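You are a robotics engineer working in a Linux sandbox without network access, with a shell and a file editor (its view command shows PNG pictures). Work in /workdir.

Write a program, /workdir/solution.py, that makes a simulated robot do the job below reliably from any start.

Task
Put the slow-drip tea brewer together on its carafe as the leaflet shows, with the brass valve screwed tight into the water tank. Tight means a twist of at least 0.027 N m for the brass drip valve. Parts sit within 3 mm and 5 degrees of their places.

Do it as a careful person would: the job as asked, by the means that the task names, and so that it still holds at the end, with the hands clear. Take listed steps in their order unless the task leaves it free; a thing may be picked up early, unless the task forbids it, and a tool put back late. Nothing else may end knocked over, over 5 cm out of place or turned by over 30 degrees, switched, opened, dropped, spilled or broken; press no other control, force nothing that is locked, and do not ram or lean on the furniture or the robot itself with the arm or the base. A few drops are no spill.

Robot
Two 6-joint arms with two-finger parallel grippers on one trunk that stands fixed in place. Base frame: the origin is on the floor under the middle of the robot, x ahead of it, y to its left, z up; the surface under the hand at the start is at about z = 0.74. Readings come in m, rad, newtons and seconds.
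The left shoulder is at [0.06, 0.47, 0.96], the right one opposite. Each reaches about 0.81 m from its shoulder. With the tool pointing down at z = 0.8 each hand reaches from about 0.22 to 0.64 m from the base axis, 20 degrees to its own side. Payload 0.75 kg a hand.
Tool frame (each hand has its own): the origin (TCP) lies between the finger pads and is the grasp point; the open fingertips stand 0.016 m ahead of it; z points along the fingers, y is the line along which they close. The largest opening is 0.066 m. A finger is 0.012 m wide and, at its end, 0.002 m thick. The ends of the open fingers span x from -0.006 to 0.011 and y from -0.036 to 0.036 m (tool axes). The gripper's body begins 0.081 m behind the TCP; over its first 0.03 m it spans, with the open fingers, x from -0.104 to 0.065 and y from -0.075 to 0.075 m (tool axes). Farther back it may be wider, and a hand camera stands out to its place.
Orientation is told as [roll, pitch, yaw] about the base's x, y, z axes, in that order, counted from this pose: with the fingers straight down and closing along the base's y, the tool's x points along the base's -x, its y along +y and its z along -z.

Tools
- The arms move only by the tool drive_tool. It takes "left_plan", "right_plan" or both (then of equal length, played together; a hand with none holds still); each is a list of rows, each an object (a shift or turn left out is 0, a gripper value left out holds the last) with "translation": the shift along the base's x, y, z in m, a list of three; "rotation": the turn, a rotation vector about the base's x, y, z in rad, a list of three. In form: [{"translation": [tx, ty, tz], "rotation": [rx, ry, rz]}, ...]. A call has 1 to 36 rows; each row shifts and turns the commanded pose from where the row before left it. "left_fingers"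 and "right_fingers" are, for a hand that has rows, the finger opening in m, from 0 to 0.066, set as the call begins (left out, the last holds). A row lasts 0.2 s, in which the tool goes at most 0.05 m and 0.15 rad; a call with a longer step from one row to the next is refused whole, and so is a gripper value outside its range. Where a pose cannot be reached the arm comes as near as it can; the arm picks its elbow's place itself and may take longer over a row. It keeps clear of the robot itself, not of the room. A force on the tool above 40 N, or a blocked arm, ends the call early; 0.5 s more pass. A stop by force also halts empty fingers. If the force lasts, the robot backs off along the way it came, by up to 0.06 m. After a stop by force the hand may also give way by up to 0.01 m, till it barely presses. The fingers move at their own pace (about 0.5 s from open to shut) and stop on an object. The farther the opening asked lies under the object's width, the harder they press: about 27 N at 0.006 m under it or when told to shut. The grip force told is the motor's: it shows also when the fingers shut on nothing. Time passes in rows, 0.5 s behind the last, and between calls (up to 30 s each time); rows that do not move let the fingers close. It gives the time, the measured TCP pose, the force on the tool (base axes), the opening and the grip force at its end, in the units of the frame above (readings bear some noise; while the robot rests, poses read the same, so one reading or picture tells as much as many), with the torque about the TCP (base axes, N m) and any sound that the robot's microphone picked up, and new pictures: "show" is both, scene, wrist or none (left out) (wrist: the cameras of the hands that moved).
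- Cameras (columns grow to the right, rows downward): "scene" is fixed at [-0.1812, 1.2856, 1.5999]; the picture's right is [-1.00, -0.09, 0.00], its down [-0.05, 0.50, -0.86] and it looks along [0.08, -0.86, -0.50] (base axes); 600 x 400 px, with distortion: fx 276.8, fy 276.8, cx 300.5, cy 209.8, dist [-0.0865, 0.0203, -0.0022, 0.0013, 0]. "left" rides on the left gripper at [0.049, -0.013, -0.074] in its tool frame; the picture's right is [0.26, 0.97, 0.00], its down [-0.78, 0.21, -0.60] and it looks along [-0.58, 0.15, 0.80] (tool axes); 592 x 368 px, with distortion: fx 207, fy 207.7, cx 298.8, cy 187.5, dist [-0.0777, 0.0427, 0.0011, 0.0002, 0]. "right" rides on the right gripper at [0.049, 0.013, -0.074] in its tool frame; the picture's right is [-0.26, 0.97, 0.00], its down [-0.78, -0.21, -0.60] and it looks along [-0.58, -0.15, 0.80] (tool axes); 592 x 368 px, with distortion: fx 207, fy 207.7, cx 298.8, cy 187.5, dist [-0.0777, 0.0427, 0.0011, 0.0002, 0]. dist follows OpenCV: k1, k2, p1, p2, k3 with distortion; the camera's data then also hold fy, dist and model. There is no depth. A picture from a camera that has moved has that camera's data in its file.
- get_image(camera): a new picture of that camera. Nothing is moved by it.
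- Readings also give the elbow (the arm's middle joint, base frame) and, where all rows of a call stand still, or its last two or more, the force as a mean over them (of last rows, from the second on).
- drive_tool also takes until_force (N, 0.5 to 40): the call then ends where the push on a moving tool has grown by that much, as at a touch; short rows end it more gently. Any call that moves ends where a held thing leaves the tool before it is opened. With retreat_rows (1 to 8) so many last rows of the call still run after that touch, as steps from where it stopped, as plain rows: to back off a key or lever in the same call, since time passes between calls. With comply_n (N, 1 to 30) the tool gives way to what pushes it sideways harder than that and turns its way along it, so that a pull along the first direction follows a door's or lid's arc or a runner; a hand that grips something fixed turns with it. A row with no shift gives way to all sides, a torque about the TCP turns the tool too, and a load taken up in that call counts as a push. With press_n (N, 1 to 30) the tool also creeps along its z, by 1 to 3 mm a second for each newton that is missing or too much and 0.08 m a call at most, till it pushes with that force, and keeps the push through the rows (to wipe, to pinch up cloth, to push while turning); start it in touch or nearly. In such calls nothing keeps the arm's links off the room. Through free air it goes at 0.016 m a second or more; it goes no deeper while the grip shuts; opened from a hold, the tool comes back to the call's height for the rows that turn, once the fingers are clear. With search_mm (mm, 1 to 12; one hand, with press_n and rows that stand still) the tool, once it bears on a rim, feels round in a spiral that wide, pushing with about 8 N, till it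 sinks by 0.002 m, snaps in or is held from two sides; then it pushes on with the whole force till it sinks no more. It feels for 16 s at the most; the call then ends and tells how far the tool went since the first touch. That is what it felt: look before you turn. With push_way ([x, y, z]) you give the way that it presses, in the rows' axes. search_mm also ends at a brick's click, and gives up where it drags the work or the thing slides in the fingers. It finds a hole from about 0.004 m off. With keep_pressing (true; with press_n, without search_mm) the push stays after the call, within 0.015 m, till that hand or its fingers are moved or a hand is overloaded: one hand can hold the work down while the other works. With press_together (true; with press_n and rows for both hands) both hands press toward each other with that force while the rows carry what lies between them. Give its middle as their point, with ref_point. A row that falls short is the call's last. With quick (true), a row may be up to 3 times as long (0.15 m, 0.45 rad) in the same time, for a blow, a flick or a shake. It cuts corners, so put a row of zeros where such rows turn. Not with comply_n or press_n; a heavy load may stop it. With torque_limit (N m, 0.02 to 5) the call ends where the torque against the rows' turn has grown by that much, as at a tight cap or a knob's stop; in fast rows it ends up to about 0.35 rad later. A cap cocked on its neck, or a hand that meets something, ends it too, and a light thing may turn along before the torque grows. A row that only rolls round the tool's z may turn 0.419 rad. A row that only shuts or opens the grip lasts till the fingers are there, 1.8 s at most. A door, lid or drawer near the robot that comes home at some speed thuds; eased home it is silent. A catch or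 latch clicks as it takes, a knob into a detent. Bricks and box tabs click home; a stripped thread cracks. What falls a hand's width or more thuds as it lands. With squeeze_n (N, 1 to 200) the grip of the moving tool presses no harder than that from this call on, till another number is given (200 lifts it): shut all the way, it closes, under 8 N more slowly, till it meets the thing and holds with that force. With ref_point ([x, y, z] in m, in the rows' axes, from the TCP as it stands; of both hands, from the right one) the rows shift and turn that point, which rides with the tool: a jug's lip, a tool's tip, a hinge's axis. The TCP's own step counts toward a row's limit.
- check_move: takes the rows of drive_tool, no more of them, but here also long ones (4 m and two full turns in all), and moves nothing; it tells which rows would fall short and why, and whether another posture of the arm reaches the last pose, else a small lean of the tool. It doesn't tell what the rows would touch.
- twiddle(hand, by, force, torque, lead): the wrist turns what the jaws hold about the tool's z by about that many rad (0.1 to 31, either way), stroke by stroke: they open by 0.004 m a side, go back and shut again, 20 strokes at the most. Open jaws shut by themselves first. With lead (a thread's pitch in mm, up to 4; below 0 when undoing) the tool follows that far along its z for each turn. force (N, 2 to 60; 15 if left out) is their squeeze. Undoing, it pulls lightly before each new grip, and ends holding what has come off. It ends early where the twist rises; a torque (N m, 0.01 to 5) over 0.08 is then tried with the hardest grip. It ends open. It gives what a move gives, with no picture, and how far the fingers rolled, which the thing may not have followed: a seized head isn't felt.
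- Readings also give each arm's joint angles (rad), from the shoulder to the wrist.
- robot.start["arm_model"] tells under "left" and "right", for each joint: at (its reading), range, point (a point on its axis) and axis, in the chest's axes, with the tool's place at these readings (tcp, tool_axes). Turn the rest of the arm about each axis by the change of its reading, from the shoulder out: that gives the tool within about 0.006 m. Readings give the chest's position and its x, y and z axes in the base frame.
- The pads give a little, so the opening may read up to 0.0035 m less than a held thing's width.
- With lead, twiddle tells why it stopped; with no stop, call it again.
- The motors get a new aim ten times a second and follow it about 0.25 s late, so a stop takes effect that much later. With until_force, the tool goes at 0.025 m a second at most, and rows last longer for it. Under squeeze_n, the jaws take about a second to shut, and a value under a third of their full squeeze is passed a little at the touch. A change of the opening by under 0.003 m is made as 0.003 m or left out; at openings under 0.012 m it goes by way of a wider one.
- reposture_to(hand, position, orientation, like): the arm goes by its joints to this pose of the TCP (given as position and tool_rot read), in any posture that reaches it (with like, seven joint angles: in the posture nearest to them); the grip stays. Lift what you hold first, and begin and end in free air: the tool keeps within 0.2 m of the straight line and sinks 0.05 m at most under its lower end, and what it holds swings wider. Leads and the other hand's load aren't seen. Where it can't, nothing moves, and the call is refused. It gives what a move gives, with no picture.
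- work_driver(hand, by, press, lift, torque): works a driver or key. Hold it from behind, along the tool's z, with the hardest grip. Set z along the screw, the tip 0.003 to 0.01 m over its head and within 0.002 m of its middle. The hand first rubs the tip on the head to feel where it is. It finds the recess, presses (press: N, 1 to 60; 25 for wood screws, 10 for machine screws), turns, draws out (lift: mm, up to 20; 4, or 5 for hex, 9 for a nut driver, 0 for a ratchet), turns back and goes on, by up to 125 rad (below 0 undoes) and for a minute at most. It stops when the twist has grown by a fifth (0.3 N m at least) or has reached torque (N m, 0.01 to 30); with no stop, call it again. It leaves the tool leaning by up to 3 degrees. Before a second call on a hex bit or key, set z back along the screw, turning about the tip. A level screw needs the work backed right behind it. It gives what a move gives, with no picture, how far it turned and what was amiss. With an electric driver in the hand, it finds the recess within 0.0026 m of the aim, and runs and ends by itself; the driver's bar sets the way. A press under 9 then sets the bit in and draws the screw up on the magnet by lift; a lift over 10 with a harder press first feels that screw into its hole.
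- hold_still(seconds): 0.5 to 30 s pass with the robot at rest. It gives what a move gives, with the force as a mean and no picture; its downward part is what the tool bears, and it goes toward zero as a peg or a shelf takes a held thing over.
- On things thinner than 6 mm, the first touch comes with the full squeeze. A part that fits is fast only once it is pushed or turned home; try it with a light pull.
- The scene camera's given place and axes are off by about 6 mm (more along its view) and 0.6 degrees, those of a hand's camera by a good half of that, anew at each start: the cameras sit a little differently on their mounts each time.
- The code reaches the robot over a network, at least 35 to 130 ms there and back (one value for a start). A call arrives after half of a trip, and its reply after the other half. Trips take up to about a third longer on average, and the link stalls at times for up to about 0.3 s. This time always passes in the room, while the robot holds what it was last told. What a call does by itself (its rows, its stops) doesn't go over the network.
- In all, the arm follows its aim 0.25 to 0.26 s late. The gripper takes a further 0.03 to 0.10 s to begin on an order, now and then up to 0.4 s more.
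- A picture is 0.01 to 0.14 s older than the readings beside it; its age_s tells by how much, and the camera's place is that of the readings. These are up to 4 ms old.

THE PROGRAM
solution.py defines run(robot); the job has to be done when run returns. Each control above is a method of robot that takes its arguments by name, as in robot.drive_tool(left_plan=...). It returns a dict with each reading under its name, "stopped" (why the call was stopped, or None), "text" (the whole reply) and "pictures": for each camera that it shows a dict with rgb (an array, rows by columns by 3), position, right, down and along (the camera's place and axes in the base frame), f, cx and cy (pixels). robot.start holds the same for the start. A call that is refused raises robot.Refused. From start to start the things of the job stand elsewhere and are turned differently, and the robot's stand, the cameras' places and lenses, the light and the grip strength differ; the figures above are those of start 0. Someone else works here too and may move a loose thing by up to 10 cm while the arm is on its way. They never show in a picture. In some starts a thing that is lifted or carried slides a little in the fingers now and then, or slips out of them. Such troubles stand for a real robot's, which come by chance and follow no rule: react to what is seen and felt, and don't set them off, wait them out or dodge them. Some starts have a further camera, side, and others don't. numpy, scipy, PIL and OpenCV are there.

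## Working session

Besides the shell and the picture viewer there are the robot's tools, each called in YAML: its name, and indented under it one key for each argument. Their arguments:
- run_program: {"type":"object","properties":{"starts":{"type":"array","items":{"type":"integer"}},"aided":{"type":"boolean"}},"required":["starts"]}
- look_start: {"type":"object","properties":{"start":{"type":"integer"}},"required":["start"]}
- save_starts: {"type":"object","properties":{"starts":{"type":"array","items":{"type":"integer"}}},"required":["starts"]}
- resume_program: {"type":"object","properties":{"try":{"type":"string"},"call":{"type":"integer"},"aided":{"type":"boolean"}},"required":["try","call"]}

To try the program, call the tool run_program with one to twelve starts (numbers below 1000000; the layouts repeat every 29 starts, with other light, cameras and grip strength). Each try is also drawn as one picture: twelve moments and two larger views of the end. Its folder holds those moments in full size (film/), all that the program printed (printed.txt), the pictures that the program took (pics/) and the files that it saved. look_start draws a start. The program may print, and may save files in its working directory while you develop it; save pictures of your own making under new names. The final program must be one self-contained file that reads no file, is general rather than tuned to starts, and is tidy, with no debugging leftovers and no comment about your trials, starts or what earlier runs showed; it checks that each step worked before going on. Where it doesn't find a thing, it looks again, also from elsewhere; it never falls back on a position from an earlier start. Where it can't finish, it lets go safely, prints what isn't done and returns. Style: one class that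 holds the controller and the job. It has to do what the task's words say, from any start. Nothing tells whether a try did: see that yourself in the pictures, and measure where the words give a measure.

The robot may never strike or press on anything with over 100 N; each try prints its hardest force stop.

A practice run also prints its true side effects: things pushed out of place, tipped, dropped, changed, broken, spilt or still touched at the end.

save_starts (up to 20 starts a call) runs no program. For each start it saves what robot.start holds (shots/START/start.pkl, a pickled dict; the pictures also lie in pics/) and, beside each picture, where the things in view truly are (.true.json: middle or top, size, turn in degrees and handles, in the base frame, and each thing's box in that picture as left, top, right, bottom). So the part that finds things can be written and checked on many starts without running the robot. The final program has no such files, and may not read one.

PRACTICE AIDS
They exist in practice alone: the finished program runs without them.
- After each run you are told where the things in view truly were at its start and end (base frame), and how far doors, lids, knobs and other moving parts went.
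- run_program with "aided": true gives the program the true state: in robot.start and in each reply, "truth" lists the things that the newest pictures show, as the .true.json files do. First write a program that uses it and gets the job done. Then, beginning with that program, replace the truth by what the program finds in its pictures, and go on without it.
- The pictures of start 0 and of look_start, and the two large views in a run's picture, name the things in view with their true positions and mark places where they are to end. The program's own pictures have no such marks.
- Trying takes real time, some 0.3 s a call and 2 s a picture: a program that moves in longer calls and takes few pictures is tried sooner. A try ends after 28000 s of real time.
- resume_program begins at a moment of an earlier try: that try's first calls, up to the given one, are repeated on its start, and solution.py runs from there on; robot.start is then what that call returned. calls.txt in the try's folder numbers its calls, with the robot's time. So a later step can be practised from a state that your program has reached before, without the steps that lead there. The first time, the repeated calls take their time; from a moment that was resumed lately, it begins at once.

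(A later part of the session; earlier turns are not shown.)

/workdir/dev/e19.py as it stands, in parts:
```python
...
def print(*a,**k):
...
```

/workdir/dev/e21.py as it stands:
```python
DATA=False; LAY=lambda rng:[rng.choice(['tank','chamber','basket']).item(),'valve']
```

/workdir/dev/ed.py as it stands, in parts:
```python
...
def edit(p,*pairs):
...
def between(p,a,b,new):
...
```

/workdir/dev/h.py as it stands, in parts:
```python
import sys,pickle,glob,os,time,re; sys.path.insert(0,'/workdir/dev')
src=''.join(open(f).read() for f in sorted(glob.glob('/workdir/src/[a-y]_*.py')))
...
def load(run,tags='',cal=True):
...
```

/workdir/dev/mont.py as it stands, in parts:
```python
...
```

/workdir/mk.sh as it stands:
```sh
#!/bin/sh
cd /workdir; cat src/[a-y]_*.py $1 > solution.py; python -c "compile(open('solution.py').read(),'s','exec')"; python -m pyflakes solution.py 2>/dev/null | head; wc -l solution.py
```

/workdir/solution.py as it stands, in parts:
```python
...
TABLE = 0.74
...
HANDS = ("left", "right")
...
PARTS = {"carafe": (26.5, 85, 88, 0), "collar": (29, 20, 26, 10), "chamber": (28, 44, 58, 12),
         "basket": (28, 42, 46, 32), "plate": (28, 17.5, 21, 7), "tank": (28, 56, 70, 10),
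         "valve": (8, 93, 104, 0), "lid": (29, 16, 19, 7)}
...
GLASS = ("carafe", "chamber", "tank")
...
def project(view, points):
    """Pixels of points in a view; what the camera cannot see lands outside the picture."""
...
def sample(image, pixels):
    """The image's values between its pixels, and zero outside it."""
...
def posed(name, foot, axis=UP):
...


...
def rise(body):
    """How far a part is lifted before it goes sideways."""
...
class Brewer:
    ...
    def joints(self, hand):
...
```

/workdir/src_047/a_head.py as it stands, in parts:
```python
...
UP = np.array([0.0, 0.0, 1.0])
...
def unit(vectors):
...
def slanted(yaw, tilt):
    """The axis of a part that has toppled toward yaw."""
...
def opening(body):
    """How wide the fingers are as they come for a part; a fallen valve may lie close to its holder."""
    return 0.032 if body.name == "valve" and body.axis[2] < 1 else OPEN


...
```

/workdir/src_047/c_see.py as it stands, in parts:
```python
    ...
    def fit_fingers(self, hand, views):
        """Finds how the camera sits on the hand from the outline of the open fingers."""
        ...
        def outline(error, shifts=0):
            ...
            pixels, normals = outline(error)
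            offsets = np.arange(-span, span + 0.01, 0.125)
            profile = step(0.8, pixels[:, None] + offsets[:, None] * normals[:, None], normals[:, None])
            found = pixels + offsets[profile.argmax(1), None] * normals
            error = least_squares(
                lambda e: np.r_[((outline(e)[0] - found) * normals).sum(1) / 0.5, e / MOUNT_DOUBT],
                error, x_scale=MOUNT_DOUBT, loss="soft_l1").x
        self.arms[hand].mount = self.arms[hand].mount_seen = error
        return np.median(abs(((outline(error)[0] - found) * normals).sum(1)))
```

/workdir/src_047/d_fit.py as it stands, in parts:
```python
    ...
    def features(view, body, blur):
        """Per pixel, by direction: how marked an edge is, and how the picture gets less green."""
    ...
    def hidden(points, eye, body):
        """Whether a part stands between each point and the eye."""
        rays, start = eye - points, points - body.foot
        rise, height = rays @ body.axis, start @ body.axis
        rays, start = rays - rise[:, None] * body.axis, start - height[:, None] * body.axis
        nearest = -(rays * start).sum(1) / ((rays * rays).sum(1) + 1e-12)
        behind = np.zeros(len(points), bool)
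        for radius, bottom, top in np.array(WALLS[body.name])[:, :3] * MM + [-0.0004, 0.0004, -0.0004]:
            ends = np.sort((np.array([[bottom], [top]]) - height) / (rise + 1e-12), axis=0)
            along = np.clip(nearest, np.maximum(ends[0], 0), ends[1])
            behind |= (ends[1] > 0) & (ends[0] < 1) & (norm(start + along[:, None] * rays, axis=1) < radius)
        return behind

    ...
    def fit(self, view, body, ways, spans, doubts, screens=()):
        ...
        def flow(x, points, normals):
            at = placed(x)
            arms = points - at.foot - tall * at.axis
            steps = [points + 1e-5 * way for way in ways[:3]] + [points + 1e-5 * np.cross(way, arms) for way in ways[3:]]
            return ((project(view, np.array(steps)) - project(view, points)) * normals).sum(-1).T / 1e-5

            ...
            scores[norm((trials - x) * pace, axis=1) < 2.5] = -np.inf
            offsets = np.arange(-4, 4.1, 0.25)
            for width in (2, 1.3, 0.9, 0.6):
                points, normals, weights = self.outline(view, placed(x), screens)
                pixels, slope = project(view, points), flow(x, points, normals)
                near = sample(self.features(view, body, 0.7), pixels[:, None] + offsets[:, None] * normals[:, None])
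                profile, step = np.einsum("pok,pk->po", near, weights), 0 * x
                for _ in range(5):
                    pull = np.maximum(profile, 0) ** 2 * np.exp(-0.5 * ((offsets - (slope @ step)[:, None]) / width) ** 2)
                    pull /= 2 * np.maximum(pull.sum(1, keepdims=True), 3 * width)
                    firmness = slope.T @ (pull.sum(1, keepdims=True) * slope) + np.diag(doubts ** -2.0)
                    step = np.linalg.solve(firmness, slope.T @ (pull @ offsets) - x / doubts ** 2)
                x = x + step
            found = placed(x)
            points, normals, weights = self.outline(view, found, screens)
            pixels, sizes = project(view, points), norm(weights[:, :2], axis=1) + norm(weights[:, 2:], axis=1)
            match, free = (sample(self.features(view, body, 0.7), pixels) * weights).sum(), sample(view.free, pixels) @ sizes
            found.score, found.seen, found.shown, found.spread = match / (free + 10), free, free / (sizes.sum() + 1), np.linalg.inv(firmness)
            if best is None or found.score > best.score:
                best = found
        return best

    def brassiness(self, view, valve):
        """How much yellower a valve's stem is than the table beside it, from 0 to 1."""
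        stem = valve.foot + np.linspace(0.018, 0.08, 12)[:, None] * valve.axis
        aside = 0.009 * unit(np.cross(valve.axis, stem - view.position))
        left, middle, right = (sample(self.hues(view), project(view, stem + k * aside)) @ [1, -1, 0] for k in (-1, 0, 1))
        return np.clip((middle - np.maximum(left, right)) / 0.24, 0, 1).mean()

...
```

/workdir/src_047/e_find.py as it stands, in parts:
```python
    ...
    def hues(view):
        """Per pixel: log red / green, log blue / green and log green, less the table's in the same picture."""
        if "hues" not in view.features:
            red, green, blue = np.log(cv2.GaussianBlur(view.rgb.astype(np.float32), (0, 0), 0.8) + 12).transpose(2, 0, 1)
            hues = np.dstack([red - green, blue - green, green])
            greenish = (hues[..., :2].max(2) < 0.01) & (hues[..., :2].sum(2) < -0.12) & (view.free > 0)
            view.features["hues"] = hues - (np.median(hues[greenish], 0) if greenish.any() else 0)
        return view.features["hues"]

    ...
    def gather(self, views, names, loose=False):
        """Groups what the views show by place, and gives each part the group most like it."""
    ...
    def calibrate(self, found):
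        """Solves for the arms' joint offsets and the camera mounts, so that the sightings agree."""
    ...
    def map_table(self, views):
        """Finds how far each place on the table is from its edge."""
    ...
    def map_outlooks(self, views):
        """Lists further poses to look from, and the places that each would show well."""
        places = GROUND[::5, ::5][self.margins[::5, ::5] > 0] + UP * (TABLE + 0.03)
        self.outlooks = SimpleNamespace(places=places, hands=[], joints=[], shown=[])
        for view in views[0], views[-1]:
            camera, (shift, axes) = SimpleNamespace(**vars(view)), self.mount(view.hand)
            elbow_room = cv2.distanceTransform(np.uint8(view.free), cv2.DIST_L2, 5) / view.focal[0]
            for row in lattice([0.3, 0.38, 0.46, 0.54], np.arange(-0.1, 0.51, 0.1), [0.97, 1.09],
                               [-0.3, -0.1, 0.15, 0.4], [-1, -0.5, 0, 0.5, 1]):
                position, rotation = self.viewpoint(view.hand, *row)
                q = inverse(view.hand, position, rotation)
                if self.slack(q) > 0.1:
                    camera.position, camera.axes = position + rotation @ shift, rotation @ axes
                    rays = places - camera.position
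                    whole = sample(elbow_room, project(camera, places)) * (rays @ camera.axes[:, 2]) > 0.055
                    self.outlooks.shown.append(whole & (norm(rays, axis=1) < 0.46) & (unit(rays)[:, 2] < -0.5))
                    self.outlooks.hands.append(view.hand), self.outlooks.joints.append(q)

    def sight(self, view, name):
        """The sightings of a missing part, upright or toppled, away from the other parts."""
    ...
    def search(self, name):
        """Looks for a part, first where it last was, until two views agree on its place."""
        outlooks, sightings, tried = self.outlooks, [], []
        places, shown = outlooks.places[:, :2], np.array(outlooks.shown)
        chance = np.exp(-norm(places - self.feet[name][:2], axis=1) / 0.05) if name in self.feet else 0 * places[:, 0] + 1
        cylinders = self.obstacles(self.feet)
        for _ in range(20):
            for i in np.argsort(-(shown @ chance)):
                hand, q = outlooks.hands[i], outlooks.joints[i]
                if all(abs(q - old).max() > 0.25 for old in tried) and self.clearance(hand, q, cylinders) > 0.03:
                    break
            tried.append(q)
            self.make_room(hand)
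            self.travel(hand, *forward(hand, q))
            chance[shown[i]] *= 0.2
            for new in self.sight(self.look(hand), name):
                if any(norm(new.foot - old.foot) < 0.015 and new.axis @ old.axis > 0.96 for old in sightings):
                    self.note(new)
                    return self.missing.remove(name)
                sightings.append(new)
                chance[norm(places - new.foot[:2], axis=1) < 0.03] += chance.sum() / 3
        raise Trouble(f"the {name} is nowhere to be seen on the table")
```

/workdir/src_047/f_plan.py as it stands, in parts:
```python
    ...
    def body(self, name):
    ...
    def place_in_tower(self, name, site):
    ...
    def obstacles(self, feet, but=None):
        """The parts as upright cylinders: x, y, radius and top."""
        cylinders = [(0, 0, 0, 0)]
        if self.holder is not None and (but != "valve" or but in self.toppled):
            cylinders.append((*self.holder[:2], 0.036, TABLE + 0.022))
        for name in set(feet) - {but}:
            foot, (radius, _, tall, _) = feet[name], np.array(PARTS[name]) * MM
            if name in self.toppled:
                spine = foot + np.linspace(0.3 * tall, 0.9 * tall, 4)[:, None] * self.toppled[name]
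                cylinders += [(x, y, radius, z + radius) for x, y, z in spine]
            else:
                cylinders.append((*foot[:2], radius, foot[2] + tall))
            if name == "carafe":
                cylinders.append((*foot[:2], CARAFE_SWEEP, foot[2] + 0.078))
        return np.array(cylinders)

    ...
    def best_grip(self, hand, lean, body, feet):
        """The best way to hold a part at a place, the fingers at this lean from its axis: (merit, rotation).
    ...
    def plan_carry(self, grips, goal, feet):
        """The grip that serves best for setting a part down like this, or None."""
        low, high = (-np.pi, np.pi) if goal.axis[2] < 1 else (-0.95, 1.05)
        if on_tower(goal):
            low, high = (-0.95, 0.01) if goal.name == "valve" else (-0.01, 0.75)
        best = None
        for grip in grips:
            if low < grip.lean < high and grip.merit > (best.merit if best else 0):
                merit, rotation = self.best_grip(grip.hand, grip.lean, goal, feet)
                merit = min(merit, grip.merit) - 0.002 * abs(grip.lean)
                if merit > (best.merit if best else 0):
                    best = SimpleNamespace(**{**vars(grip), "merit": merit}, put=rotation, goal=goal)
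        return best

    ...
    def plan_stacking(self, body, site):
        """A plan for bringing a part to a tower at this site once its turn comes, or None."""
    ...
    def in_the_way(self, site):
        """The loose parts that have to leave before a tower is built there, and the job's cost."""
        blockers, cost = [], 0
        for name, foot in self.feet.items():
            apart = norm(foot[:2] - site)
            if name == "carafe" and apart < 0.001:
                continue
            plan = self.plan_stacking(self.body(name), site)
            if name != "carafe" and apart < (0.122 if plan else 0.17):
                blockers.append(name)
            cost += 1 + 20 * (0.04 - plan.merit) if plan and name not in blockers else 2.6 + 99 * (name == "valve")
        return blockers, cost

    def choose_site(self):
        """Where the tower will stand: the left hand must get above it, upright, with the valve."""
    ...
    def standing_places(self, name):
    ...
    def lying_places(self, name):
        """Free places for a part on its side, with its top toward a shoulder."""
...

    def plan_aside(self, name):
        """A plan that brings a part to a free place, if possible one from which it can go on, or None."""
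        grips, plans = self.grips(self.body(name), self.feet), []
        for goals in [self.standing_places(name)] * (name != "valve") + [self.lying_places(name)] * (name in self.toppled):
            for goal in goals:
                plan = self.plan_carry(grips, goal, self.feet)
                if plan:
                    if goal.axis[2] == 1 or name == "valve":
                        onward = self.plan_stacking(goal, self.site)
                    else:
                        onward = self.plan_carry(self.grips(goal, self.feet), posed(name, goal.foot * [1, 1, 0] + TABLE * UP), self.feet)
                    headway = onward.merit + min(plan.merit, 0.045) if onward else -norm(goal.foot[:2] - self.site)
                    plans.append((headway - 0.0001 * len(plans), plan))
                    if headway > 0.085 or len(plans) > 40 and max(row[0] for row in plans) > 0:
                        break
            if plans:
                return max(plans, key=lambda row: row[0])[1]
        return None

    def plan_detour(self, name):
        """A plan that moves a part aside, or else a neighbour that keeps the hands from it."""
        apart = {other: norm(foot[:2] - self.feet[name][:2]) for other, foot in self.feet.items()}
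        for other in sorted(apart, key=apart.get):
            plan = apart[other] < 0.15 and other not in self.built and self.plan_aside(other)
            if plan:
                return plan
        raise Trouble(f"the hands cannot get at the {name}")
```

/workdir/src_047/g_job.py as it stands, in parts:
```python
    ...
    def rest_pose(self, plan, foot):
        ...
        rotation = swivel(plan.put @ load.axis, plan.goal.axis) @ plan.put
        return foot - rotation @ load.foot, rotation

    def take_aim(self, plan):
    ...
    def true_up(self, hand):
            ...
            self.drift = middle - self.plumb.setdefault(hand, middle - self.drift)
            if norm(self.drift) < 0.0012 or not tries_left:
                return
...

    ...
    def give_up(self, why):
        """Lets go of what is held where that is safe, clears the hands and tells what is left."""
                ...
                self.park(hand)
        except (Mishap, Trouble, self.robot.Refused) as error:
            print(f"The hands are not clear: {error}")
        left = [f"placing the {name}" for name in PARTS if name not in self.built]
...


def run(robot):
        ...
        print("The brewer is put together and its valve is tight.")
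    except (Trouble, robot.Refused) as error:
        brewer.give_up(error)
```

```bash
cd /workdir && cat > /tmp/p.py <<'EOF'
import sys; sys.path.insert(0,'/workdir/dev')
from ed import *
edit('src/d_fit.py',
('''            steps = [points + 1e-5 * way for way in ways[:3]] + [points + 1e-5 * np.cross(way, arms) for way in ways[3:]]
''','''            steps = [points + 1e-5 * way for way in (*ways[:3], *np.cross(ways[3:, None], arms))]
'''),
('''                    pull = np.maximum(profile, 0) ** 2 * np.exp(-0.5 * ((offsets - (slope @ step)[:, None]) / width) ** 2)
''','''                    nearness = np.exp(-0.5 * ((offsets - (slope @ step)[:, None]) / width) ** 2)
                    pull = np.maximum(profile, 0) ** 2 * nearness
'''),
('''            match, free = (sample(self.features(view, body, 0.7), pixels) * weights).sum(), sample(view.free, pixels) @ sizes
            found.score, found.seen, found.shown, found.spread = match / (free + 10), free, free / (sizes.sum() + 1), np.linalg.inv(firmness)
''','''            free = sample(view.free, pixels) @ sizes
            found.score = (sample(self.features(view, body, 0.7), pixels) * weights).sum() / (free + 10)
            found.shown = free / (sizes.sum() + 1)
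'''),
('''        left, middle, right = (sample(self.hues(view), project(view, stem + k * aside)) @ [1, -1, 0] for k in (-1, 0, 1))
''','''        pixels = project(view, np.array([stem - aside, stem, stem + aside]))
        left, middle, right = sample(self.hues(view), pixels) @ [1, -1, 0]
'''),
('''        rise, height = rays @ body.axis, start @ body.axis
        rays, start = rays - rise[:, None] * body.axis''','''        climb, height = rays @ body.axis, start @ body.axis
        rays, start = rays - climb[:, None] * body.axis'''),
('/ (rise + 1e-12)','/ (climb + 1e-12)'))
s=open('src/d_fit.py').read()
open('src/d_fit.py','w').write(s.lstrip('\n'))
s=open('src/c_see.py').read()
open('src/c_see.py','w').write('\n'+s.strip('\n').replace('''        return np.median(abs(((outline(error)[0] - found) * normals).sum(1)))''','').rstrip('\n')+'\n\n')
edit('src/e_find.py',
('''            red, green, blue = np.log(cv2.GaussianBlur(view.rgb.astype(np.float32), (0, 0), 0.8) + 12).transpose(2, 0, 1)
''','''            red, green, blue = cv2.split(np.log(cv2.GaussianBlur(view.rgb.astype(np.float32), (0, 0), 0.8) + 12))
'''),
('''        chance = np.exp(-norm(places - self.feet[name][:2], axis=1) / 0.05) if name in self.feet else 0 * places[:, 0] + 1
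''','''        chance = np.ones(len(places))
        if name in self.feet:
            chance = np.exp(-norm(places - self.feet[name][:2], axis=1) / 0.05)
'''),
('''                    self.outlooks.hands.append(view.hand), self.outlooks.joints.append(q)
''','''                    self.outlooks.hands.append(view.hand)
                    self.outlooks.joints.append(q)
'''),
('''                    return self.missing.remove(name)
''','''                    self.missing.remove(name)
                    return
'''))
between('src/f_plan.py','    def plan_aside(','    def plan_detour(','''    def plan_onward(self, body):
        """A plan for the move after this: to the tower, or, for a wide part on its side, onto its foot."""
        if body.axis[2] == 1 or body.name == "valve":
            return self.plan_stacking(body, self.site)
        return self.plan_carry(self.grips(body, self.feet), posed(body.name, np.r_[body.foot[:2], TABLE]), self.feet)

    def plan_aside(self, name):
        """A plan that brings a part to a free place, if possible one from which it can go on, or None."""
        grips, plans = self.grips(self.body(name), self.feet), []
        standing = self.standing_places(name) if name != "valve" else []
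        lying = self.lying_places(name) if name in self.toppled else []
        for goals in standing, lying:
            for plan in filter(None, (self.plan_carry(grips, goal, self.feet) for goal in goals)):
                onward = self.plan_onward(plan.goal)
                headway = onward.merit + min(plan.merit, 0.045) if onward else -norm(plan.goal.foot[:2] - self.site)
                plans.append((headway - 0.0001 * len(plans), plan))
                if headway > 0.085 or len(plans) > 40 and max(row[0] for row in plans) > 0:
                    break
            if plans:
                return max(plans, key=lambda row: row[0])[1]
        return None

''')
edit('src/g_job.py',('if norm(self.drift) < 0.0012 or','if norm(self.drift) < 0.0015 or'),
('''    except (Trouble, robot.Refused) as error:
        brewer.give_up(error)''','''    except Exception as error:      # Whatever stops the job, the hands let go safely.
        brewer.give_up(error)'''),
('''        except (Mishap, Trouble, self.robot.Refused) as error:
''','''        except Exception as error:
'''))
EOF
python /tmp/p.py && ./mk.sh && awk 'length>120{print FILENAME":"FNR": "length}' solution.py; grep -n -B1 -A2 -- "# -----" solution.py | grep -c '^[0-9]*-$'; python - <<'EOF'
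import re
s=open('/workdir/solution.py').read()
print(re.findall(r'.*\n\n\n    .*',s), re.findall(r'.+\n    (?:def|@|# ---).*',s)[:0], [m for m in re.findall(r'(.+)\n    (?:def |@static|# ---)',s) if '@static' not in m])
EOF
cd dev; cat > q21.py <<'EOF'
from h import *
b,V=load('047_start120','^survey'); t=time.time()
for a in b.arms.values(): a.offsets=np.zeros(6)
for h in HANDS: b.fit_fingers(h,[v for v in V if v.hand==h])
for loose in (True,False):
    f=b.gather(V,[n for n in PARTS if not(loose and n in GLASS)],loose); b.calibrate(f)
T={k:x for v in V for k,x in v.truth.items()}; print({n:((b.feet[n]-T[n])[:2]*1e3).round().tolist() for n in f},time.time()-t)
b.map_table(V); b.map_outlooks(V); b.holder=b.feet['valve']; b.site=b.choose_site(); print(b.site*1e3,b.plan_aside('tank').goal.foot*1e3)
EOF
OMP_NUM_THREADS=1 timeout 300 python q21.py
```

```text
1525 solution.py
11
[] [] ['        raise Trouble(f"the {name} is nowhere to be seen on the table")']
{'carafe': [1.0, -1.0], 'collar': [-0.0, -1.0], 'chamber': [-2.0, -2.0], 'basket': [0.0, -2.0], 'plate': [-1.0, -3.0], 'tank': [-0.0, -2.0], 'valve': [1.0, -1.0], 'lid': [0.0, -1.0]} 26.18628740310669
[280.   37.8] [275. 195. 740.]
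```

```bash
cd /workdir && echo >> src/e_find.py && ./mk.sh "dev/e19.py dev/e20.py dev/e21.py"
```

```text
1629 solution.py
```

run_program:
  starts: [20,21,23,27,19]
  aided: true

```text
start 20: the program ran to its end; ended at 660 s after 395 calls; force stops 0; side effects: none; picture: runs/048_start20/film.png
truly, at the start (base frame, m): glass carafe middle [0.35, 0.154, 0.784], turned 149.0 degrees; black collar middle [0.397, 0.02, 0.753], turned 115.0 degrees; short glass chamber middle [0.296, -0.289, 0.769], turned 12.0 degrees; steel flower basket middle [0.425, 0.388, 0.763], turned -176.0 degrees; copper shower plate middle [0.49, -0.217, 0.75], turned 139.0 degrees; blue-striped water tank middle [0.352, -0.122, 0.775], turned 130.0 degrees; bamboo lid middle [0.508, 0.202, 0.749], turned 119.0 degrees; brass drip valve middle [0.345, 0.298, 0.803], turned -64.0 degrees; bamboo valve holder middle [0.345, 0.298, 0.751], turned -64.0 degrees
truly, at the end (base frame, m): glass carafe middle [0.268, 0.099, 0.784], turned 136.0 degrees; black collar middle [0.28, 0.087, 0.831], turned 94.0 degrees; short glass chamber middle [0.281, 0.087, 0.861], turned -56.0 degrees; steel flower basket middle [0.28, 0.088, 0.881], turned 136.0 degrees; copper shower plate middle [0.281, 0.088, 0.907], turned 175.0 degrees; blue-striped water tank middle [0.281, 0.087, 0.943], turned 131.0 degrees; bamboo lid middle [0.281, 0.088, 0.98], turned 90.0 degrees; brass drip valve middle [0.281, 0.087, 0.963], turned -16.0 degrees; bamboo valve holder middle [0.344, 0.299, 0.751], turned -64.0 degrees
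laid down at call 95
The brewer is put together and its valve is tight.
aims 8 off [ 0. -1.] [ 1. -1.] [0. 0.] [1. 0.] [ 1. -1.] [ 1. -1.] [1. 0.]

start 21: the program ran to its end; ended at 540 s after 305 calls; force stops 0; side effects: none; picture: runs/048_start21/film.png
truly, at the start (base frame, m): glass carafe middle [0.476, -0.009, 0.784], turned 67.0 degrees; black collar middle [0.343, -0.112, 0.753], turned -3.0 degrees; short glass chamber middle [0.329, -0.005, 0.769], turned -79.0 degrees; steel flower basket middle [0.394, 0.409, 0.763], turned -67.0 degrees; copper shower plate middle [0.439, -0.219, 0.75], turned -21.0 degrees; blue-striped water tank middle [0.331, -0.293, 0.775], turned -178.0 degrees; bamboo lid middle [0.369, 0.2, 0.749], turned -105.0 degrees; brass drip valve middle [0.457, 0.223, 0.803], turned -57.0 degrees; bamboo valve holder middle [0.457, 0.223, 0.751], turned -57.0 degrees
truly, at the end (base frame, m): glass carafe middle [0.341, 0.142, 0.784], turned 89.0 degrees; black collar middle [0.34, 0.125, 0.831], turned 10.0 degrees; short glass chamber middle [0.339, 0.125, 0.861], turned -34.0 degrees; steel flower basket middle [0.339, 0.124, 0.881], turned -104.0 degrees; copper shower plate middle [0.338, 0.124, 0.907], turned 60.0 degrees; blue-striped water tank middle [0.338, 0.125, 0.943], turned 4.0 degrees; bamboo lid middle [0.307, 0.319, 0.749], turned -132.0 degrees; brass drip valve middle [0.477, 0.312, 0.748], turned 139.0 degrees
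laid down at call 95
the carafe is not where it was; trying again
  call 271 drive_tool ['in row 5 (right hand): the held thing left the tool;']
the tank has slipped out of the fingers; trying again
Stopped: the hands cannot get at the valve. Not done: placing the valve, placing the lid, tightening the valve.
aims 7 off [-1. -1.] [-2. -1.] [-2. -2.] [-3. -2.] [-3. -1.] [136. 186.] [-34. 193.]

start 23: the program ran to its end; ended at 620 s after 391 calls; force stops 0; side effects: none; picture: runs/048_start23/film.png
truly, at the start (base frame, m): glass carafe middle [0.466, 0.179, 0.784], turned -61.0 degrees; black collar middle [0.367, 0.469, 0.753], turned -71.0 degrees; short glass chamber middle [0.303, 0.014, 0.769], turned 20.0 degrees; steel flower basket middle [0.394, 0.361, 0.763], turned 150.0 degrees; copper shower plate middle [0.5, -0.041, 0.75], turned -107.0 degrees; blue-striped water tank middle [0.594, 0.041, 0.775], turned 74.0 degrees; bamboo lid middle [0.577, 0.343, 0.749], turned -83.0 degrees; brass drip valve middle [0.348, 0.256, 0.803], turned -103.0 degrees; bamboo valve holder middle [0.348, 0.256, 0.751], turned -103.0 degrees
truly, at the end (base frame, m): glass carafe middle [0.466, 0.179, 0.784], turned -61.0 degrees; black collar middle [0.459, 0.193, 0.831], turned -69.0 degrees; short glass chamber middle [0.459, 0.193, 0.861], turned -25.0 degrees; steel flower basket middle [0.458, 0.193, 0.881], turned 131.0 degrees; copper shower plate middle [0.458, 0.193, 0.907], turned -92.0 degrees; blue-striped water tank middle [0.459, 0.193, 0.943], turned 74.0 degrees; bamboo lid middle [0.459, 0.193, 0.98], turned -95.0 degrees; brass drip valve middle [0.459, 0.193, 0.963], turned 159.0 degrees; bamboo valve holder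 middle [0.348, 0.256, 0.751], turned -103.0 degrees
laid down at call 94
The brewer is put together and its valve is tight.
aims 7 off [ 1. -0.] [ 1. -0.] [-0. -0.] [-0. -0.] [ 1. -0.] [ 1. -0.] [ 1. -0.]

start 27: the program ran to its end; ended at 378 s after 222 calls; force stops 0; side effects: none; picture: runs/048_start27/film.png
truly, at the start (base frame, m): glass carafe middle [0.596, -0.085, 0.784], turned 98.0 degrees; black collar middle [0.407, 0.216, 0.753], turned 92.0 degrees; short glass chamber middle [0.352, 0.118, 0.769], turned -18.0 degrees; steel flower basket middle [0.705, 0.26, 0.763], turned -55.0 degrees; copper shower plate middle [0.527, 0.139, 0.75], turned 41.0 degrees; blue-striped water tank middle [0.423, -0.281, 0.775], turned 42.0 degrees; bamboo lid middle [0.527, 0.253, 0.749], turned -73.0 degrees; brass drip valve middle [0.512, 0.4, 0.803], turned -81.0 degrees; bamboo valve holder middle [0.512, 0.4, 0.751], turned -81.0 degrees
truly, at the end (base frame, m): glass carafe middle [0.511, 0.375, 0.784], turned 122.0 degrees; black collar middle [0.407, 0.216, 0.753], turned 92.0 degrees; short glass chamber middle [0.401, 0.05, 0.769], turned 70.0 degrees; steel flower basket middle [0.705, 0.26, 0.763], turned -55.0 degrees; copper shower plate middle [0.527, 0.139, 0.75], turned 41.0 degrees; blue-striped water tank middle [0.423, -0.281, 0.775], turned 42.0 degrees; bamboo lid middle [0.565, 0.214, 0.749], turned -72.0 degrees; brass drip valve middle [0.385, 0.305, 0.748], turned 160.0 degrees; bamboo valve holder middle [0.5, 0.445, 0.751], turned -80.0 degrees
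laid down at call 94
the lid is not where it was; trying again
there is no clear way for the left hand; trying again
The hands are not clear: there is no clear way for the left hand
Stopped: too much has gone wrong. Not done: placing the collar, placing the chamber, placing the basket, placing the plate, placing the tank, placing the valve, placing the lid, tightening the valve.
aims 7 off [-113. -145.] [-119. -311.] [ 185. -101.] [   7. -222.] [ -97. -642.] [-135.  -56.] [  45. -147.]

start 19: the program ran to its end; ended at 2440 s after 1178 calls; force stops 5, the hardest at 51 N; side effects: none; picture: runs/048_start19/film.png
truly, at the start (base frame, m): glass carafe middle [0.439, 0.103, 0.784], turned 48.0 degrees; black collar middle [0.432, 0.258, 0.753], turned 114.0 degrees; short glass chamber middle [0.309, 0.217, 0.769], turned 69.0 degrees; copper shower plate middle [0.336, -0.172, 0.75], turned -45.0 degrees; blue-striped water tank middle [0.43, -0.087, 0.775], turned -51.0 degrees; bamboo lid middle [0.531, 0.453, 0.749], turned -7.0 degrees; brass drip valve middle [0.386, 0.361, 0.803], turned -63.0 degrees; bamboo valve holder middle [0.386, 0.361, 0.751], turned -63.0 degrees
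truly, at the end (base frame, m): glass carafe middle [0.336, 0.073, 0.784], turned 37.0 degrees; black collar middle [0.322, 0.063, 0.831], turned 87.0 degrees; short glass chamber middle [0.321, 0.063, 0.861], turned 70.0 degrees; steel flower basket middle [0.322, 0.064, 0.881], turned 70.0 degrees; copper shower plate middle [0.322, 0.065, 0.907], turned -30.0 degrees; blue-striped water tank middle [0.321, 0.066, 0.943], turned -14.0 degrees; bamboo lid middle [0.531, 0.453, 0.749], turned -7.0 degrees; brass drip valve middle [0.328, 0.221, 0.748], turned 46.0 degrees; bamboo valve holder middle [0.386, 0.361, 0.751], turned -63.0 degrees
laid down at call 96
  call 361 drive_tool ['in row 1 (left hand): the force on the tool passed i']
  call 608 drive_tool ['in row 1 (left hand): the force on the tool passed i']
  call 711 drive_tool ['in row 1 (left hand): the force on the tool passed i']
  call 839 drive_tool ['in row 1 (left hand): the force on the tool passed i']
  call 906 drive_tool ['in row 5 (left hand): the held thing left the tool; ']
the valve has slipped out of the fingers; trying again
  call 1033 drive_tool ['in row 1 (left hand): the force on the tool passed i']
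Stopped: too much has gone wrong. Not done: placing the valve, placing the lid, tightening the valve.
aims 43 off [-1. -0.] [-2. -0.] [-1.  1.] [-1.  2.] [-2.  3.] [  5. 158.] [208. 390.]
```

```bash
cd /workdir; grep -n "PLAN valve" runs/048_start19/say.txt | cut -c1-130 | head -8; n=$(grep -n "PLAN valve" runs/048_start19/say.txt | head -1 | cut -d: -f1); tail -n +$n runs/048_start19/say.txt | sed 's/array//g; s/  */ /g' | cut -c1-165 | head -34; echo; grep -A1 "search valve" runs/048_start21/say.txt | grep "sight (" | sed 's/array//g' | cut -c1-150
```

```text
106:PLAN valve left -1.6 0.042 from [326.3 444.8 749.3] [0.8 0.5 0. ] to [362.8 184.3 748. ] [-0.7  0.7  0. ]
117:PLAN valve left -1.6 0.046 from [357.8 189.2 751.5] [-0.7  0.7  0. ] to [362.8 184.3 748. ] [-0.7  0.7  0. ]
128:PLAN valve left -1.5 0.045 from [361.9 184.4 749.7] [-0.7  0.7  0. ] to [362.8 184.3 748. ] [-0.7  0.7  0. ]
143:PLAN valve left -1.5 0.045 from [370.8 179.5 743.5] [-0.7  0.7  0. ] to [362.8 184.3 748. ] [-0.7  0.7  0. ]
154:PLAN valve left -1.4 0.036 from [369.  180.2 743.6] [-0.7  0.7  0. ] to [362.8 184.3 748. ] [-0.7  0.7  0. ]
165:PLAN valve left -1.4 0.036 from [370.7 178.3 743.4] [-0.7  0.7  0. ] to [362.8 184.3 748. ] [-0.7  0.7  0. ]
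176:PLAN valve left -1.7 0.033 from [369.8 176.5 741.5] [-0.7  0.7  0. ] to [362.8 184.3 748. ] [-0.7  0.7  0. ]
187:PLAN valve left -1.7 0.035 from [361.9 185.9 747.1] [-0.7  0.7  0. ] to [362.8 184.3 748. ] [-0.7  0.7  0. ]
PLAN valve left -1.6 0.042 from [326.3 444.8 749.3] [0.8 0.5 0. ] to [362.8 184.3 748. ] [-0.7 0.7 0. ]
287 #64 pick valve left 0.03 0.0317 ('valve', [0.369, 0.476, 0.748], 0.737, 90, -57.0)
 locate valve ('0.72', ([-46.4, -31.6, 9.6]), 'tilt 90.0')
290 #65 pick valve left 0.03 0.0317 ('valve', [0.369, 0.476, 0.748], 0.737, 90, -57.0)
 locate valve ('0.67', ([-46.4, -32. , 9.6]), 'tilt 90.0')
296 #66 aside valve left 0.02 0.0143 ('tank', [0.321, 0.066, 0.943], 0.908, 0, -14.0) ('valve', [0.326, 0.225, 0.78], 0.769, 90, 47.0)
 locate_load valve ('0.71', ([ 40.9, -39.6, 8.5]), 'tilt 91.4')
300 #67 near valve left 0.04 0.0143 ('tank', [0.321, 0.066, 0.943], 0.908, 0, -14.0) ('valve', [0.322, 0.221, 0.773], 0.761, 89, 48.0)
 locate_load valve ('0.63', ([ 41.9, -39.6, 7.7]), 'tilt 91.1')
307 #68 back valve left 0.05 0.066 ('tank', [0.321, 0.066, 0.943], 0.908, 0, -14.0) ('valve', [0.32, 0.226, 0.748], 0.737, 90, 48.0)
 locate valve ('0.56', ([ 37.8, -36.8, 14.5]), 'tilt 90.0')
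PLAN valve left -1.6 0.046 from [357.8 189.2 751.5] [-0.7 0.7 0. ] to [362.8 184.3 748. ] [-0.7 0.7 0. ]
311 #69 pick valve left 0.03 0.032 ('valve', [0.32, 0.226, 0.748], 0.737, 90, 48.0)
 locate valve ('0.51', ([ 38.1, -37.2, 14.2]), 'tilt 90.0')
314 #70 pick valve left 0.03 0.032 ('valve', [0.32, 0.226, 0.748], 0.737, 90, 48.0)
 locate valve ('0.59', ([ 39.1, -37.3, 12.7]), 'tilt 90.0')
320 #71 aside valve left 0.03 0.0143 ('tank', [0.321, 0.066, 0.943], 0.908, 0, -14.0) ('valve', [0.324, 0.223, 0.776], 0.764, 90, 46.0)
 locate_load valve ('0.73', ([ 38.3, -38. , 9.9]), 'tilt 88.9')
324 #72 near valve left 0.01 0.0143 ('tank', [0.321, 0.066, 0.943], 0.908, 0, -14.0) ('valve', [0.325, 0.223, 0.767], 0.755, 91, 45.0)
 locate_load valve ('0.69', ([ 41.3, -39.2, 10.4]), 'tilt 92.4')
331 #73 back valve left 0.02 0.066 ('tank', [0.321, 0.066, 0.943], 0.908, 0, -14.0) ('valve', [0.324, 0.222, 0.748], 0.736, 90, 47.0)
 locate valve ('0.49', ([ 37.9, -37.6, 13.7]), 'tilt 90.0')
PLAN valve left -1.5 0.045 from [361.9 184.4 749.7] [-0.7 0.7 0. ] to [362.8 184.3 748. ] [-0.7 0.7 0. ]
335 #74 pick valve left 0.07 0.032 ('valve', [0.324, 0.222, 0.748], 0.736, 90, 47.0)
 locate valve ('0.57', ([ 41. , -39.5, 6.8]), 'tilt 90.0')
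338 #75 pick valve left 0.07 0.032 ('valve', [0.324, 0.222, 0.748], 0.736, 90, 47.0)
 locate valve ('0.62', ([ 41.2, -39.7, 7.4]), 'tilt 90.0')
345 #76 aside valve left 0.07 0.0143 ('tank', [0.321, 0.066, 0.943], 0.908, 0, -14.0) ('valve', [0.322, 0.224, 0.783], 0.771, 90, 46.0)
 locate_load valve ('0.65', ([ 36.6, -36. , 11.2]), 'tilt 87.6')
349 #77 near valve left 0.11 0.0143 ('tank', [0.321, 0.066, 0.943], 0.908, 0, -14.0) ('valve', [0.326, 0.222, 0.764], 0.75, 92, 44.0)
 locate_load valve ('0.62', ([ 39.3, -39.4, 13.2]), 'tilt 87.4')
353 #78 aside valve left 0.11 0.0143 ('tank', [0.321, 0.066, 0.943], 0.908, 0, -14.0) ('valve', [0.326, 0.221, 0.776], 0.762, 92, 44.0)
 locate_load valve ('0.77', ([ 36.1, -36. , 15.1]), 'tilt 89.6')
357 #79 near valve left 0.12 0.0143 ('tank', [0.321, 0.066, 0.943], 0.908, 0, -14.0) ('valve', [0.327, 0.221, 0.765], 0.751, 93, 44.0)

       sight ('0.75', ([503. , 351.9, 748. ]), ([-0.7, -0.8,  0. ]))
       sight ('0.84', ([502.4, 352.1, 748.8]), ([-0.7, -0.8,  0. ]))
```

```bash
cd /workdir/dev; cat > q21.py <<'EOF'
from h import *
def state(run,holder,foot,axis):
    b,V=load(run,'^survey'); b.map_table(V)
    _,W=load(run,'^back tank'); b.feet=dict(W[-1].meta['feet']); b.built=list(PARTS)[:6]; b.site=b.feet['tank'][:2]; b.holder=np.array(holder)
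    b.toppled['valve']=unit(np.array(axis)); b.feet['valve']=np.array(foot); return b
if __name__=='__main__':
  for a in (('048_start19',[.386,.361,.751],[.3578,.1892,.7515],[-.72,.69,0]),('048_start21',[.457,.223,.751],[.5024,.3521,.7488],[-.66,-.75,0])):
    b=state(*a); print(a[0],b.site*1e3,'grips',[(g.hand[0],float(g.lean),round(float(g.merit),3)) for g in b.grips(b.body('valve'),b.feet)])
    goal=b.place_in_tower('valve',b.site)
    for h in HANDS: print(h,'tower',[(l,round(float(b.best_grip(h,l,goal,b.feet)[0]),3)) for l in (-1.3,-1.2,-1.1,-1,-.9,-.8,-.7,.8,.9,1.0,1.1,1.2)])
    P=b.lying_places('valve')
    for h in HANDS: print(h,'table',[(l,sum(b.best_grip(h,l,p,b.feet)[0]>0 for p in P[::5]).item()) for l in (-1.2,-1.1,-1,-.9,-.8,-.7,.8,.9,1.0,1.1,1.2)],len(P[::5]))
EOF
OMP_NUM_THREADS=1 timeout 300 python q21.py
```

```text
048_start19 [321.  63.] grips [('l', -1.6, 0.05), ('l', -1.5, 0.049), ('l', -1.7, 0.041), ('l', -1.4, 0.041), ('l', -1.8, 0.037), ('l', -1.9, 0.034)]
left tower [(-1.3, -0.0), (-1.2, 0.03), (-1.1, 0.035), (-1, 0.038), (-0.9, 0.039), (-0.8, 0.04), (-0.7, 0.041), (0.8, 0.039), (0.9, 0.038), (1.0, 0.033), (1.1, 0.028), (1.2, 0.024)]
right tower [(-1.3, -0.0), (-1.2, -0.0), (-1.1, 0.029), (-1, 0.035), (-0.9, 0.037), (-0.8, 0.037), (-0.7, 0.038), (0.8, 0.04), (0.9, 0.038), (1.0, 0.036), (1.1, 0.027), (1.2, -0.0)]
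left table [(-1.2, 9), (-1.1, 4), (-1, 1), (-0.9, 0), (-0.8, 0), (-0.7, 0), (0.8, 0), (0.9, 0), (1.0, 0), (1.1, 0), (1.2, 0)] 47
right table [(-1.2, 16), (-1.1, 8), (-1, 3), (-0.9, 0), (-0.8, 0), (-0.7, 0), (0.8, 0), (0.9, 0), (1.0, 0), (1.1, 0), (1.2, 0)] 47
048_start21 [331.9 127.8] grips []
left tower [(-1.3, 0.027), (-1.2, 0.032), (-1.1, 0.036), (-1, 0.038), (-0.9, 0.039), (-0.8, 0.04), (-0.7, 0.041), (0.8, 0.039), (0.9, 0.038), (1.0, 0.033), (1.1, 0.03), (1.2, 0.026)]
right tower [(-1.3, -0.0), (-1.2, -0.0), (-1.1, 0.029), (-1, 0.035), (-0.9, 0.032), (-0.8, 0.029), (-0.7, 0.0), (0.8, 0.04), (0.9, 0.039), (1.0, 0.037), (1.1, 0.029), (1.2, -0.0)]
left table [(-1.2, 6), (-1.1, 3), (-1, 2), (-0.9, 0), (-0.8, 0), (-0.7, 0), (0.8, 0), (0.9, 0), (1.0, 0), (1.1, 0), (1.2, 0)] 50
right table [(-1.2, 17), (-1.1, 11), (-1, 3), (-0.9, 1), (-0.8, 0), (-0.7, 0), (0.8, 0), (0.9, 0), (1.0, 0), (1.1, 0), (1.2, 0)] 50
```

```bash
cd /workdir && cat > /tmp/p.py <<'EOF'
import sys; sys.path.insert(0,'/workdir/dev')
from ed import *
edit('src/f_plan.py',
('(-0.95, 0.01) if goal.name == "valve"','(-1.25, 0.01) if goal.name == "valve"'),
('''cylinders.append((*self.holder[:2], 0.036, TABLE + 0.022))''','''cylinders.append((*self.holder[:2], 0.028 if but == "valve" else 0.036, TABLE + 0.022))'''),
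('''        blockers, cost = [], 0
''','''        blockers, cost = [], 99 * (norm(self.holder[:2] - site) < 0.122)
'''))
edit('src/a_head.py',('return 0.032 if','return 0.03 if'))
edit('src/g_job.py',('''        return foot - rotation @ load.foot, rotation
''','''        position = foot - rotation @ load.foot
        position[2] = max(position[2], TABLE - 0.02 * rotation[2, 2])       # the fingertips stay off the table
        return position, rotation
'''))
EOF
python /tmp/p.py; cd dev; cat > q24.py <<'EOF'
from q21 import *
for a in (('048_start19',[.386,.361,.751],[.3578,.1892,.7515],[-.72,.69,0]),('048_start21',[.457,.223,.751],[.5024,.3521,.7488],[-.66,-.75,0])):
    b=state(*a); rng=np.random.default_rng(0)
    for k in range(7):
        t=time.time(); d=b.plan_stacking(b.body('valve'),b.site); p=None if d else b.plan_aside('valve'); o=p and b.plan_onward(p.goal)
        print(b.feet['valve']*1e3,'direct',d and (d.hand,d.lean),'aside',p and (p.hand,float(p.lean),(p.goal.foot*1e3).round().tolist()),o and (o.hand,float(o.lean),round(float(o.merit),3)),round(time.time()-t))
        b.toppled['valve']=slanted(rng.uniform(0,6.3),1.57); b.feet['valve']=b.holder*[1,1,0]+b.toppled['valve']*rng.uniform(.035,.06)+UP*.748
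EOF
OMP_NUM_THREADS=1 timeout 500 python q24.py
```

```text
[357.8 189.2 751.5] direct None aside ('left', -1.6, [518.0, 166.0, 748.0]) ('left', -1.2, 0.028) 11
[359.1 329.1 748. ] direct ('left', np.float64(-1.1)) aside None None 0
[420.2 370.  748. ] direct None aside ('left', -1.8, [574.0, 304.0, 748.0]) ('left', -1.2, 0.028) 12
[409.1 308.  748. ] direct None aside ('left', -1.6, [546.0, 221.0, 748.0]) ('left', -1.2, 0.028) 12
[344.6 327.5 748. ] direct None aside ('left', -1.6, [546.0, 221.0, 748.0]) ('left', -1.2, 0.028) 11
[329.9 344.7 748. ] direct None aside ('left', -1.7, [574.0, 304.0, 748.0]) ('left', -1.2, 0.028) 11
[400.5 329.1 748. ] direct None aside ('left', -1.6, [574.0, 304.0, 748.0]) ('left', -1.2, 0.028) 11
[502.4 352.1 748.8] direct ('left', np.float64(-1.2)) aside None None 0
[430.1 191.1 748. ] direct None aside None None 1
[491.2 232.  748. ] direct None aside ('left', -1.6, [620.0, 144.0, 748.0]) ('left', -1.1, 0.032) 12
[480.1 170.  748. ] direct None aside ('left', -1.6, [618.0, 91.0, 748.0]) ('left', -1.1, 0.034) 13
[415.6 189.5 748. ] direct None aside None None 1
[400.9 206.7 748. ] direct None aside None None 1
[471.5 191.1 748. ] direct None aside ('left', -1.6, [618.0, 91.0, 748.0]) ('left', -1.1, 0.034) 12
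```

```bash
cd /workdir && ./mk.sh "dev/e19.py dev/e20.py dev/e21.py"
```

```text
1631 solution.py
```

run_program:
  starts: [19,21,27,24,18]
  aided: true

```text
start 19: the program ran to its end; ended at 845 s after 511 calls; force stops 0; side effects: none; picture: runs/049_start19/film.png
truly, at the start (base frame, m): glass carafe middle [0.439, 0.103, 0.784], turned 48.0 degrees; black collar middle [0.432, 0.258, 0.753], turned 114.0 degrees; short glass chamber middle [0.309, 0.217, 0.769], turned 69.0 degrees; copper shower plate middle [0.336, -0.172, 0.75], turned -45.0 degrees; blue-striped water tank middle [0.43, -0.087, 0.775], turned -51.0 degrees; bamboo lid middle [0.531, 0.453, 0.749], turned -7.0 degrees; brass drip valve middle [0.386, 0.361, 0.803], turned -63.0 degrees; bamboo valve holder middle [0.386, 0.361, 0.751], turned -63.0 degrees
truly, at the end (base frame, m): glass carafe middle [0.338, 0.073, 0.784], turned 36.0 degrees; black collar middle [0.324, 0.063, 0.831], turned 173.0 degrees; short glass chamber middle [0.324, 0.064, 0.861], turned 73.0 degrees; steel flower basket middle [0.323, 0.064, 0.881], turned 72.0 degrees; copper shower plate middle [0.323, 0.063, 0.907], turned -28.0 degrees; blue-striped water tank middle [0.324, 0.063, 0.943], turned 30.0 degrees; bamboo lid middle [0.325, 0.063, 0.98], turned -60.0 degrees; brass drip valve middle [0.324, 0.063, 0.963], turned -16.0 degrees; bamboo valve holder middle [0.386, 0.361, 0.751], turned -63.0 degrees
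laid down at call 97
the collar is not where it was; trying again
the valve was not between the fingers; trying again
  call 477 drive_tool ['in row 5 (left hand): the held thing left the tool; ']
the lid has slipped out of the fingers; trying again
The brewer is put together and its valve is tight.
aims 12 off [-1. -0.] [-1.  1.] [-2.  1.] [-2. -0.] [-1. -0.] [-1. -0.] [ 0. -0.]

start 21: the program ran to its end; ended at 397 s after 234 calls; force stops 0; side effects: none; picture: runs/049_start21/film.png
truly, at the start (base frame, m): glass carafe middle [0.476, -0.009, 0.784], turned 67.0 degrees; black collar middle [0.343, -0.112, 0.753], turned -3.0 degrees; short glass chamber middle [0.329, -0.005, 0.769], turned -79.0 degrees; steel flower basket middle [0.394, 0.409, 0.763], turned -67.0 degrees; copper shower plate middle [0.439, -0.219, 0.75], turned -21.0 degrees; blue-striped water tank middle [0.331, -0.293, 0.775], turned -178.0 degrees; bamboo lid middle [0.369, 0.2, 0.749], turned -105.0 degrees; brass drip valve middle [0.457, 0.223, 0.803], turned -57.0 degrees; bamboo valve holder middle [0.457, 0.223, 0.751], turned -57.0 degrees
truly, at the end (base frame, m): 
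laid down at call 95
  call 220 drive_tool ['in row 19 (left hand): the held thing left the tool;']
the basket has slipped out of the fingers; trying again
Stopped: the hands cannot get at the basket. Not done: placing the basket, placing the plate, placing the tank, placing the valve, placing the lid, tightening the valve.
aims 4 off

start 27: the program ran to its end; ended at 751 s after 505 calls; force stops 0; side effects: none; picture: runs/049_start27/film.png
truly, at the start (base frame, m): glass carafe middle [0.596, -0.085, 0.784], turned 98.0 degrees; black collar middle [0.407, 0.216, 0.753], turned 92.0 degrees; short glass chamber middle [0.352, 0.118, 0.769], turned -18.0 degrees; steel flower basket middle [0.705, 0.26, 0.763], turned -55.0 degrees; copper shower plate middle [0.527, 0.139, 0.75], turned 41.0 degrees; blue-striped water tank middle [0.423, -0.281, 0.775], turned 42.0 degrees; bamboo lid middle [0.527, 0.253, 0.749], turned -73.0 degrees; brass drip valve middle [0.512, 0.4, 0.803], turned -81.0 degrees; bamboo valve holder middle [0.512, 0.4, 0.751], turned -81.0 degrees
truly, at the end (base frame, m): glass carafe middle [0.482, 0.268, 0.784], turned 151.0 degrees; black collar middle [0.497, 0.26, 0.831], turned -24.0 degrees; short glass chamber middle [0.497, 0.261, 0.861], turned 99.0 degrees; steel flower basket middle [0.497, 0.261, 0.881], turned -61.0 degrees; copper shower plate middle [0.496, 0.261, 0.907], turned 88.0 degrees; blue-striped water tank middle [0.497, 0.261, 0.943], turned 88.0 degrees; bamboo lid middle [0.496, 0.261, 0.98], turned -76.0 degrees; brass drip valve middle [0.497, 0.261, 0.963], turned -17.0 degrees; bamboo valve holder middle [0.512, 0.4, 0.751], turned -81.0 degrees
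laid down at call 98
The brewer is put together and its valve is tight.
aims 12 off [ 1. -0.] [1. 1.] [1. 1.] [-0.  1.] [1. 1.] [1. 1.] [-0.  1.]

start 24: the program ran to its end; ended at 593 s after 389 calls; force stops 0; side effects: none; picture: runs/049_start24/film.png
truly, at the start (base frame, m): glass carafe middle [0.418, -0.345, 0.784], turned 11.0 degrees; black collar middle [0.323, -0.146, 0.753], turned 129.0 degrees; short glass chamber middle [0.479, 0.014, 0.769], turned -159.0 degrees; steel flower basket middle [0.317, 0.026, 0.763], turned -34.0 degrees; copper shower plate middle [0.547, -0.35, 0.75], turned -58.0 degrees; blue-striped water tank middle [0.417, -0.129, 0.775], turned -15.0 degrees; bamboo lid middle [0.467, 0.309, 0.749], turned 9.0 degrees; brass drip valve middle [0.333, 0.158, 0.803], turned -112.0 degrees; bamboo valve holder middle [0.333, 0.158, 0.751], turned -112.0 degrees
truly, at the end (base frame, m): glass carafe middle [0.326, 0.08, 0.784], turned 53.0 degrees; black collar middle [0.316, 0.067, 0.831], turned 132.0 degrees; short glass chamber middle [0.316, 0.067, 0.861], turned -168.0 degrees; steel flower basket middle [0.315, 0.067, 0.881], turned 46.0 degrees; copper shower plate middle [0.314, 0.066, 0.907], turned -7.0 degrees; blue-striped water tank middle [0.314, 0.066, 0.943], turned 6.0 degrees; bamboo lid middle [0.498, 0.298, 0.749], turned 4.0 degrees; brass drip valve middle [0.354, 0.33, 0.748], turned -173.0 degrees; pink-capped rose tube middle [0.184, 0.831, 0.798], turned 20.0 degrees; blue-capped pea flower tube middle [0.128, 0.831, 0.798], turned -25.0 degrees
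laid down at call 97
  call 151 drive_tool ['in row 4 (right hand): the held thing left the tool;']
the carafe has slipped out of the fingers; trying again
  call 197 drive_tool ['in row 6 (right hand): the held thing left the tool;', 'heard thud']
the collar has slipped out of the fingers; trying again
the valve is not where it was; trying again
  call 353 drive_tool ['in row 5 (left hand): the held thing left the tool; ']
the lid has slipped out of the fingers; trying again
Stopped: the hands cannot get at the valve. Not done: placing the valve, placing the lid, tightening the valve.
aims 8 off [-0.  0.] [-0.  0.] [-1.  0.] [-2. -1.] [-2. -1.] [ 38. 263.] [182. 231.]

start 18: the program ran to its end; ended at 833 s after 472 calls; force stops 0; side effects: none; picture: runs/049_start18/film.png
truly, at the start (base frame, m): glass carafe middle [0.528, 0.212, 0.784], turned 144.0 degrees; black collar middle [0.398, 0.051, 0.753], turned 107.0 degrees; short glass chamber middle [0.339, -0.061, 0.769], turned -137.0 degrees; steel flower basket middle [0.489, 0.067, 0.763], turned -146.0 degrees; copper shower plate middle [0.447, -0.145, 0.75], turned -2.0 degrees; blue-striped water tank middle [0.396, 0.221, 0.775], turned -58.0 degrees; bamboo lid middle [0.296, 0.198, 0.749], turned -13.0 degrees; brass drip valve middle [0.469, 0.431, 0.803], turned -120.0 degrees; bamboo valve holder middle [0.469, 0.431, 0.751], turned -120.0 degrees; leaflet middle [0.773, 0.197, 0.873], turned -94.0 degrees
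truly, at the end (base frame, m): glass carafe middle [0.317, 0.078, 0.784], turned 116.0 degrees; black collar middle [0.324, 0.063, 0.831], turned 114.0 degrees; short glass chamber middle [0.325, 0.063, 0.873], turned -167.0 degrees; steel flower basket middle [0.324, 0.073, 0.925], turned 161.0 degrees; copper shower plate middle [0.447, -0.145, 0.75], turned -2.0 degrees; blue-striped water tank middle [0.396, 0.221, 0.775], turned -58.0 degrees; bamboo lid middle [0.296, 0.198, 0.749], turned -13.0 degrees; brass drip valve middle [0.39, 0.361, 0.748], turned 5.0 degrees; bamboo valve holder middle [0.469, 0.431, 0.751], turned -120.0 degrees
laid down at call 95
the chamber is not where it was; trying again
the chamber is not where it was set down; trying again
  call 420 drive_tool ['in row 10 (left hand): the held thing left the tool;']
the basket has slipped out of the fingers; trying again
the basket is not where it was; trying again
Stopped: the hands cannot get at the basket. Not done: placing the basket, placing the plate, placing the tank, placing the valve, placing the lid, tightening the valve.
aims 6 off [-0. -0.] [ 1. -0.] [-0. 10.] [ 123. -208.] [ 72. 158.] [ 66. 298.] [-28. 135.]
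```

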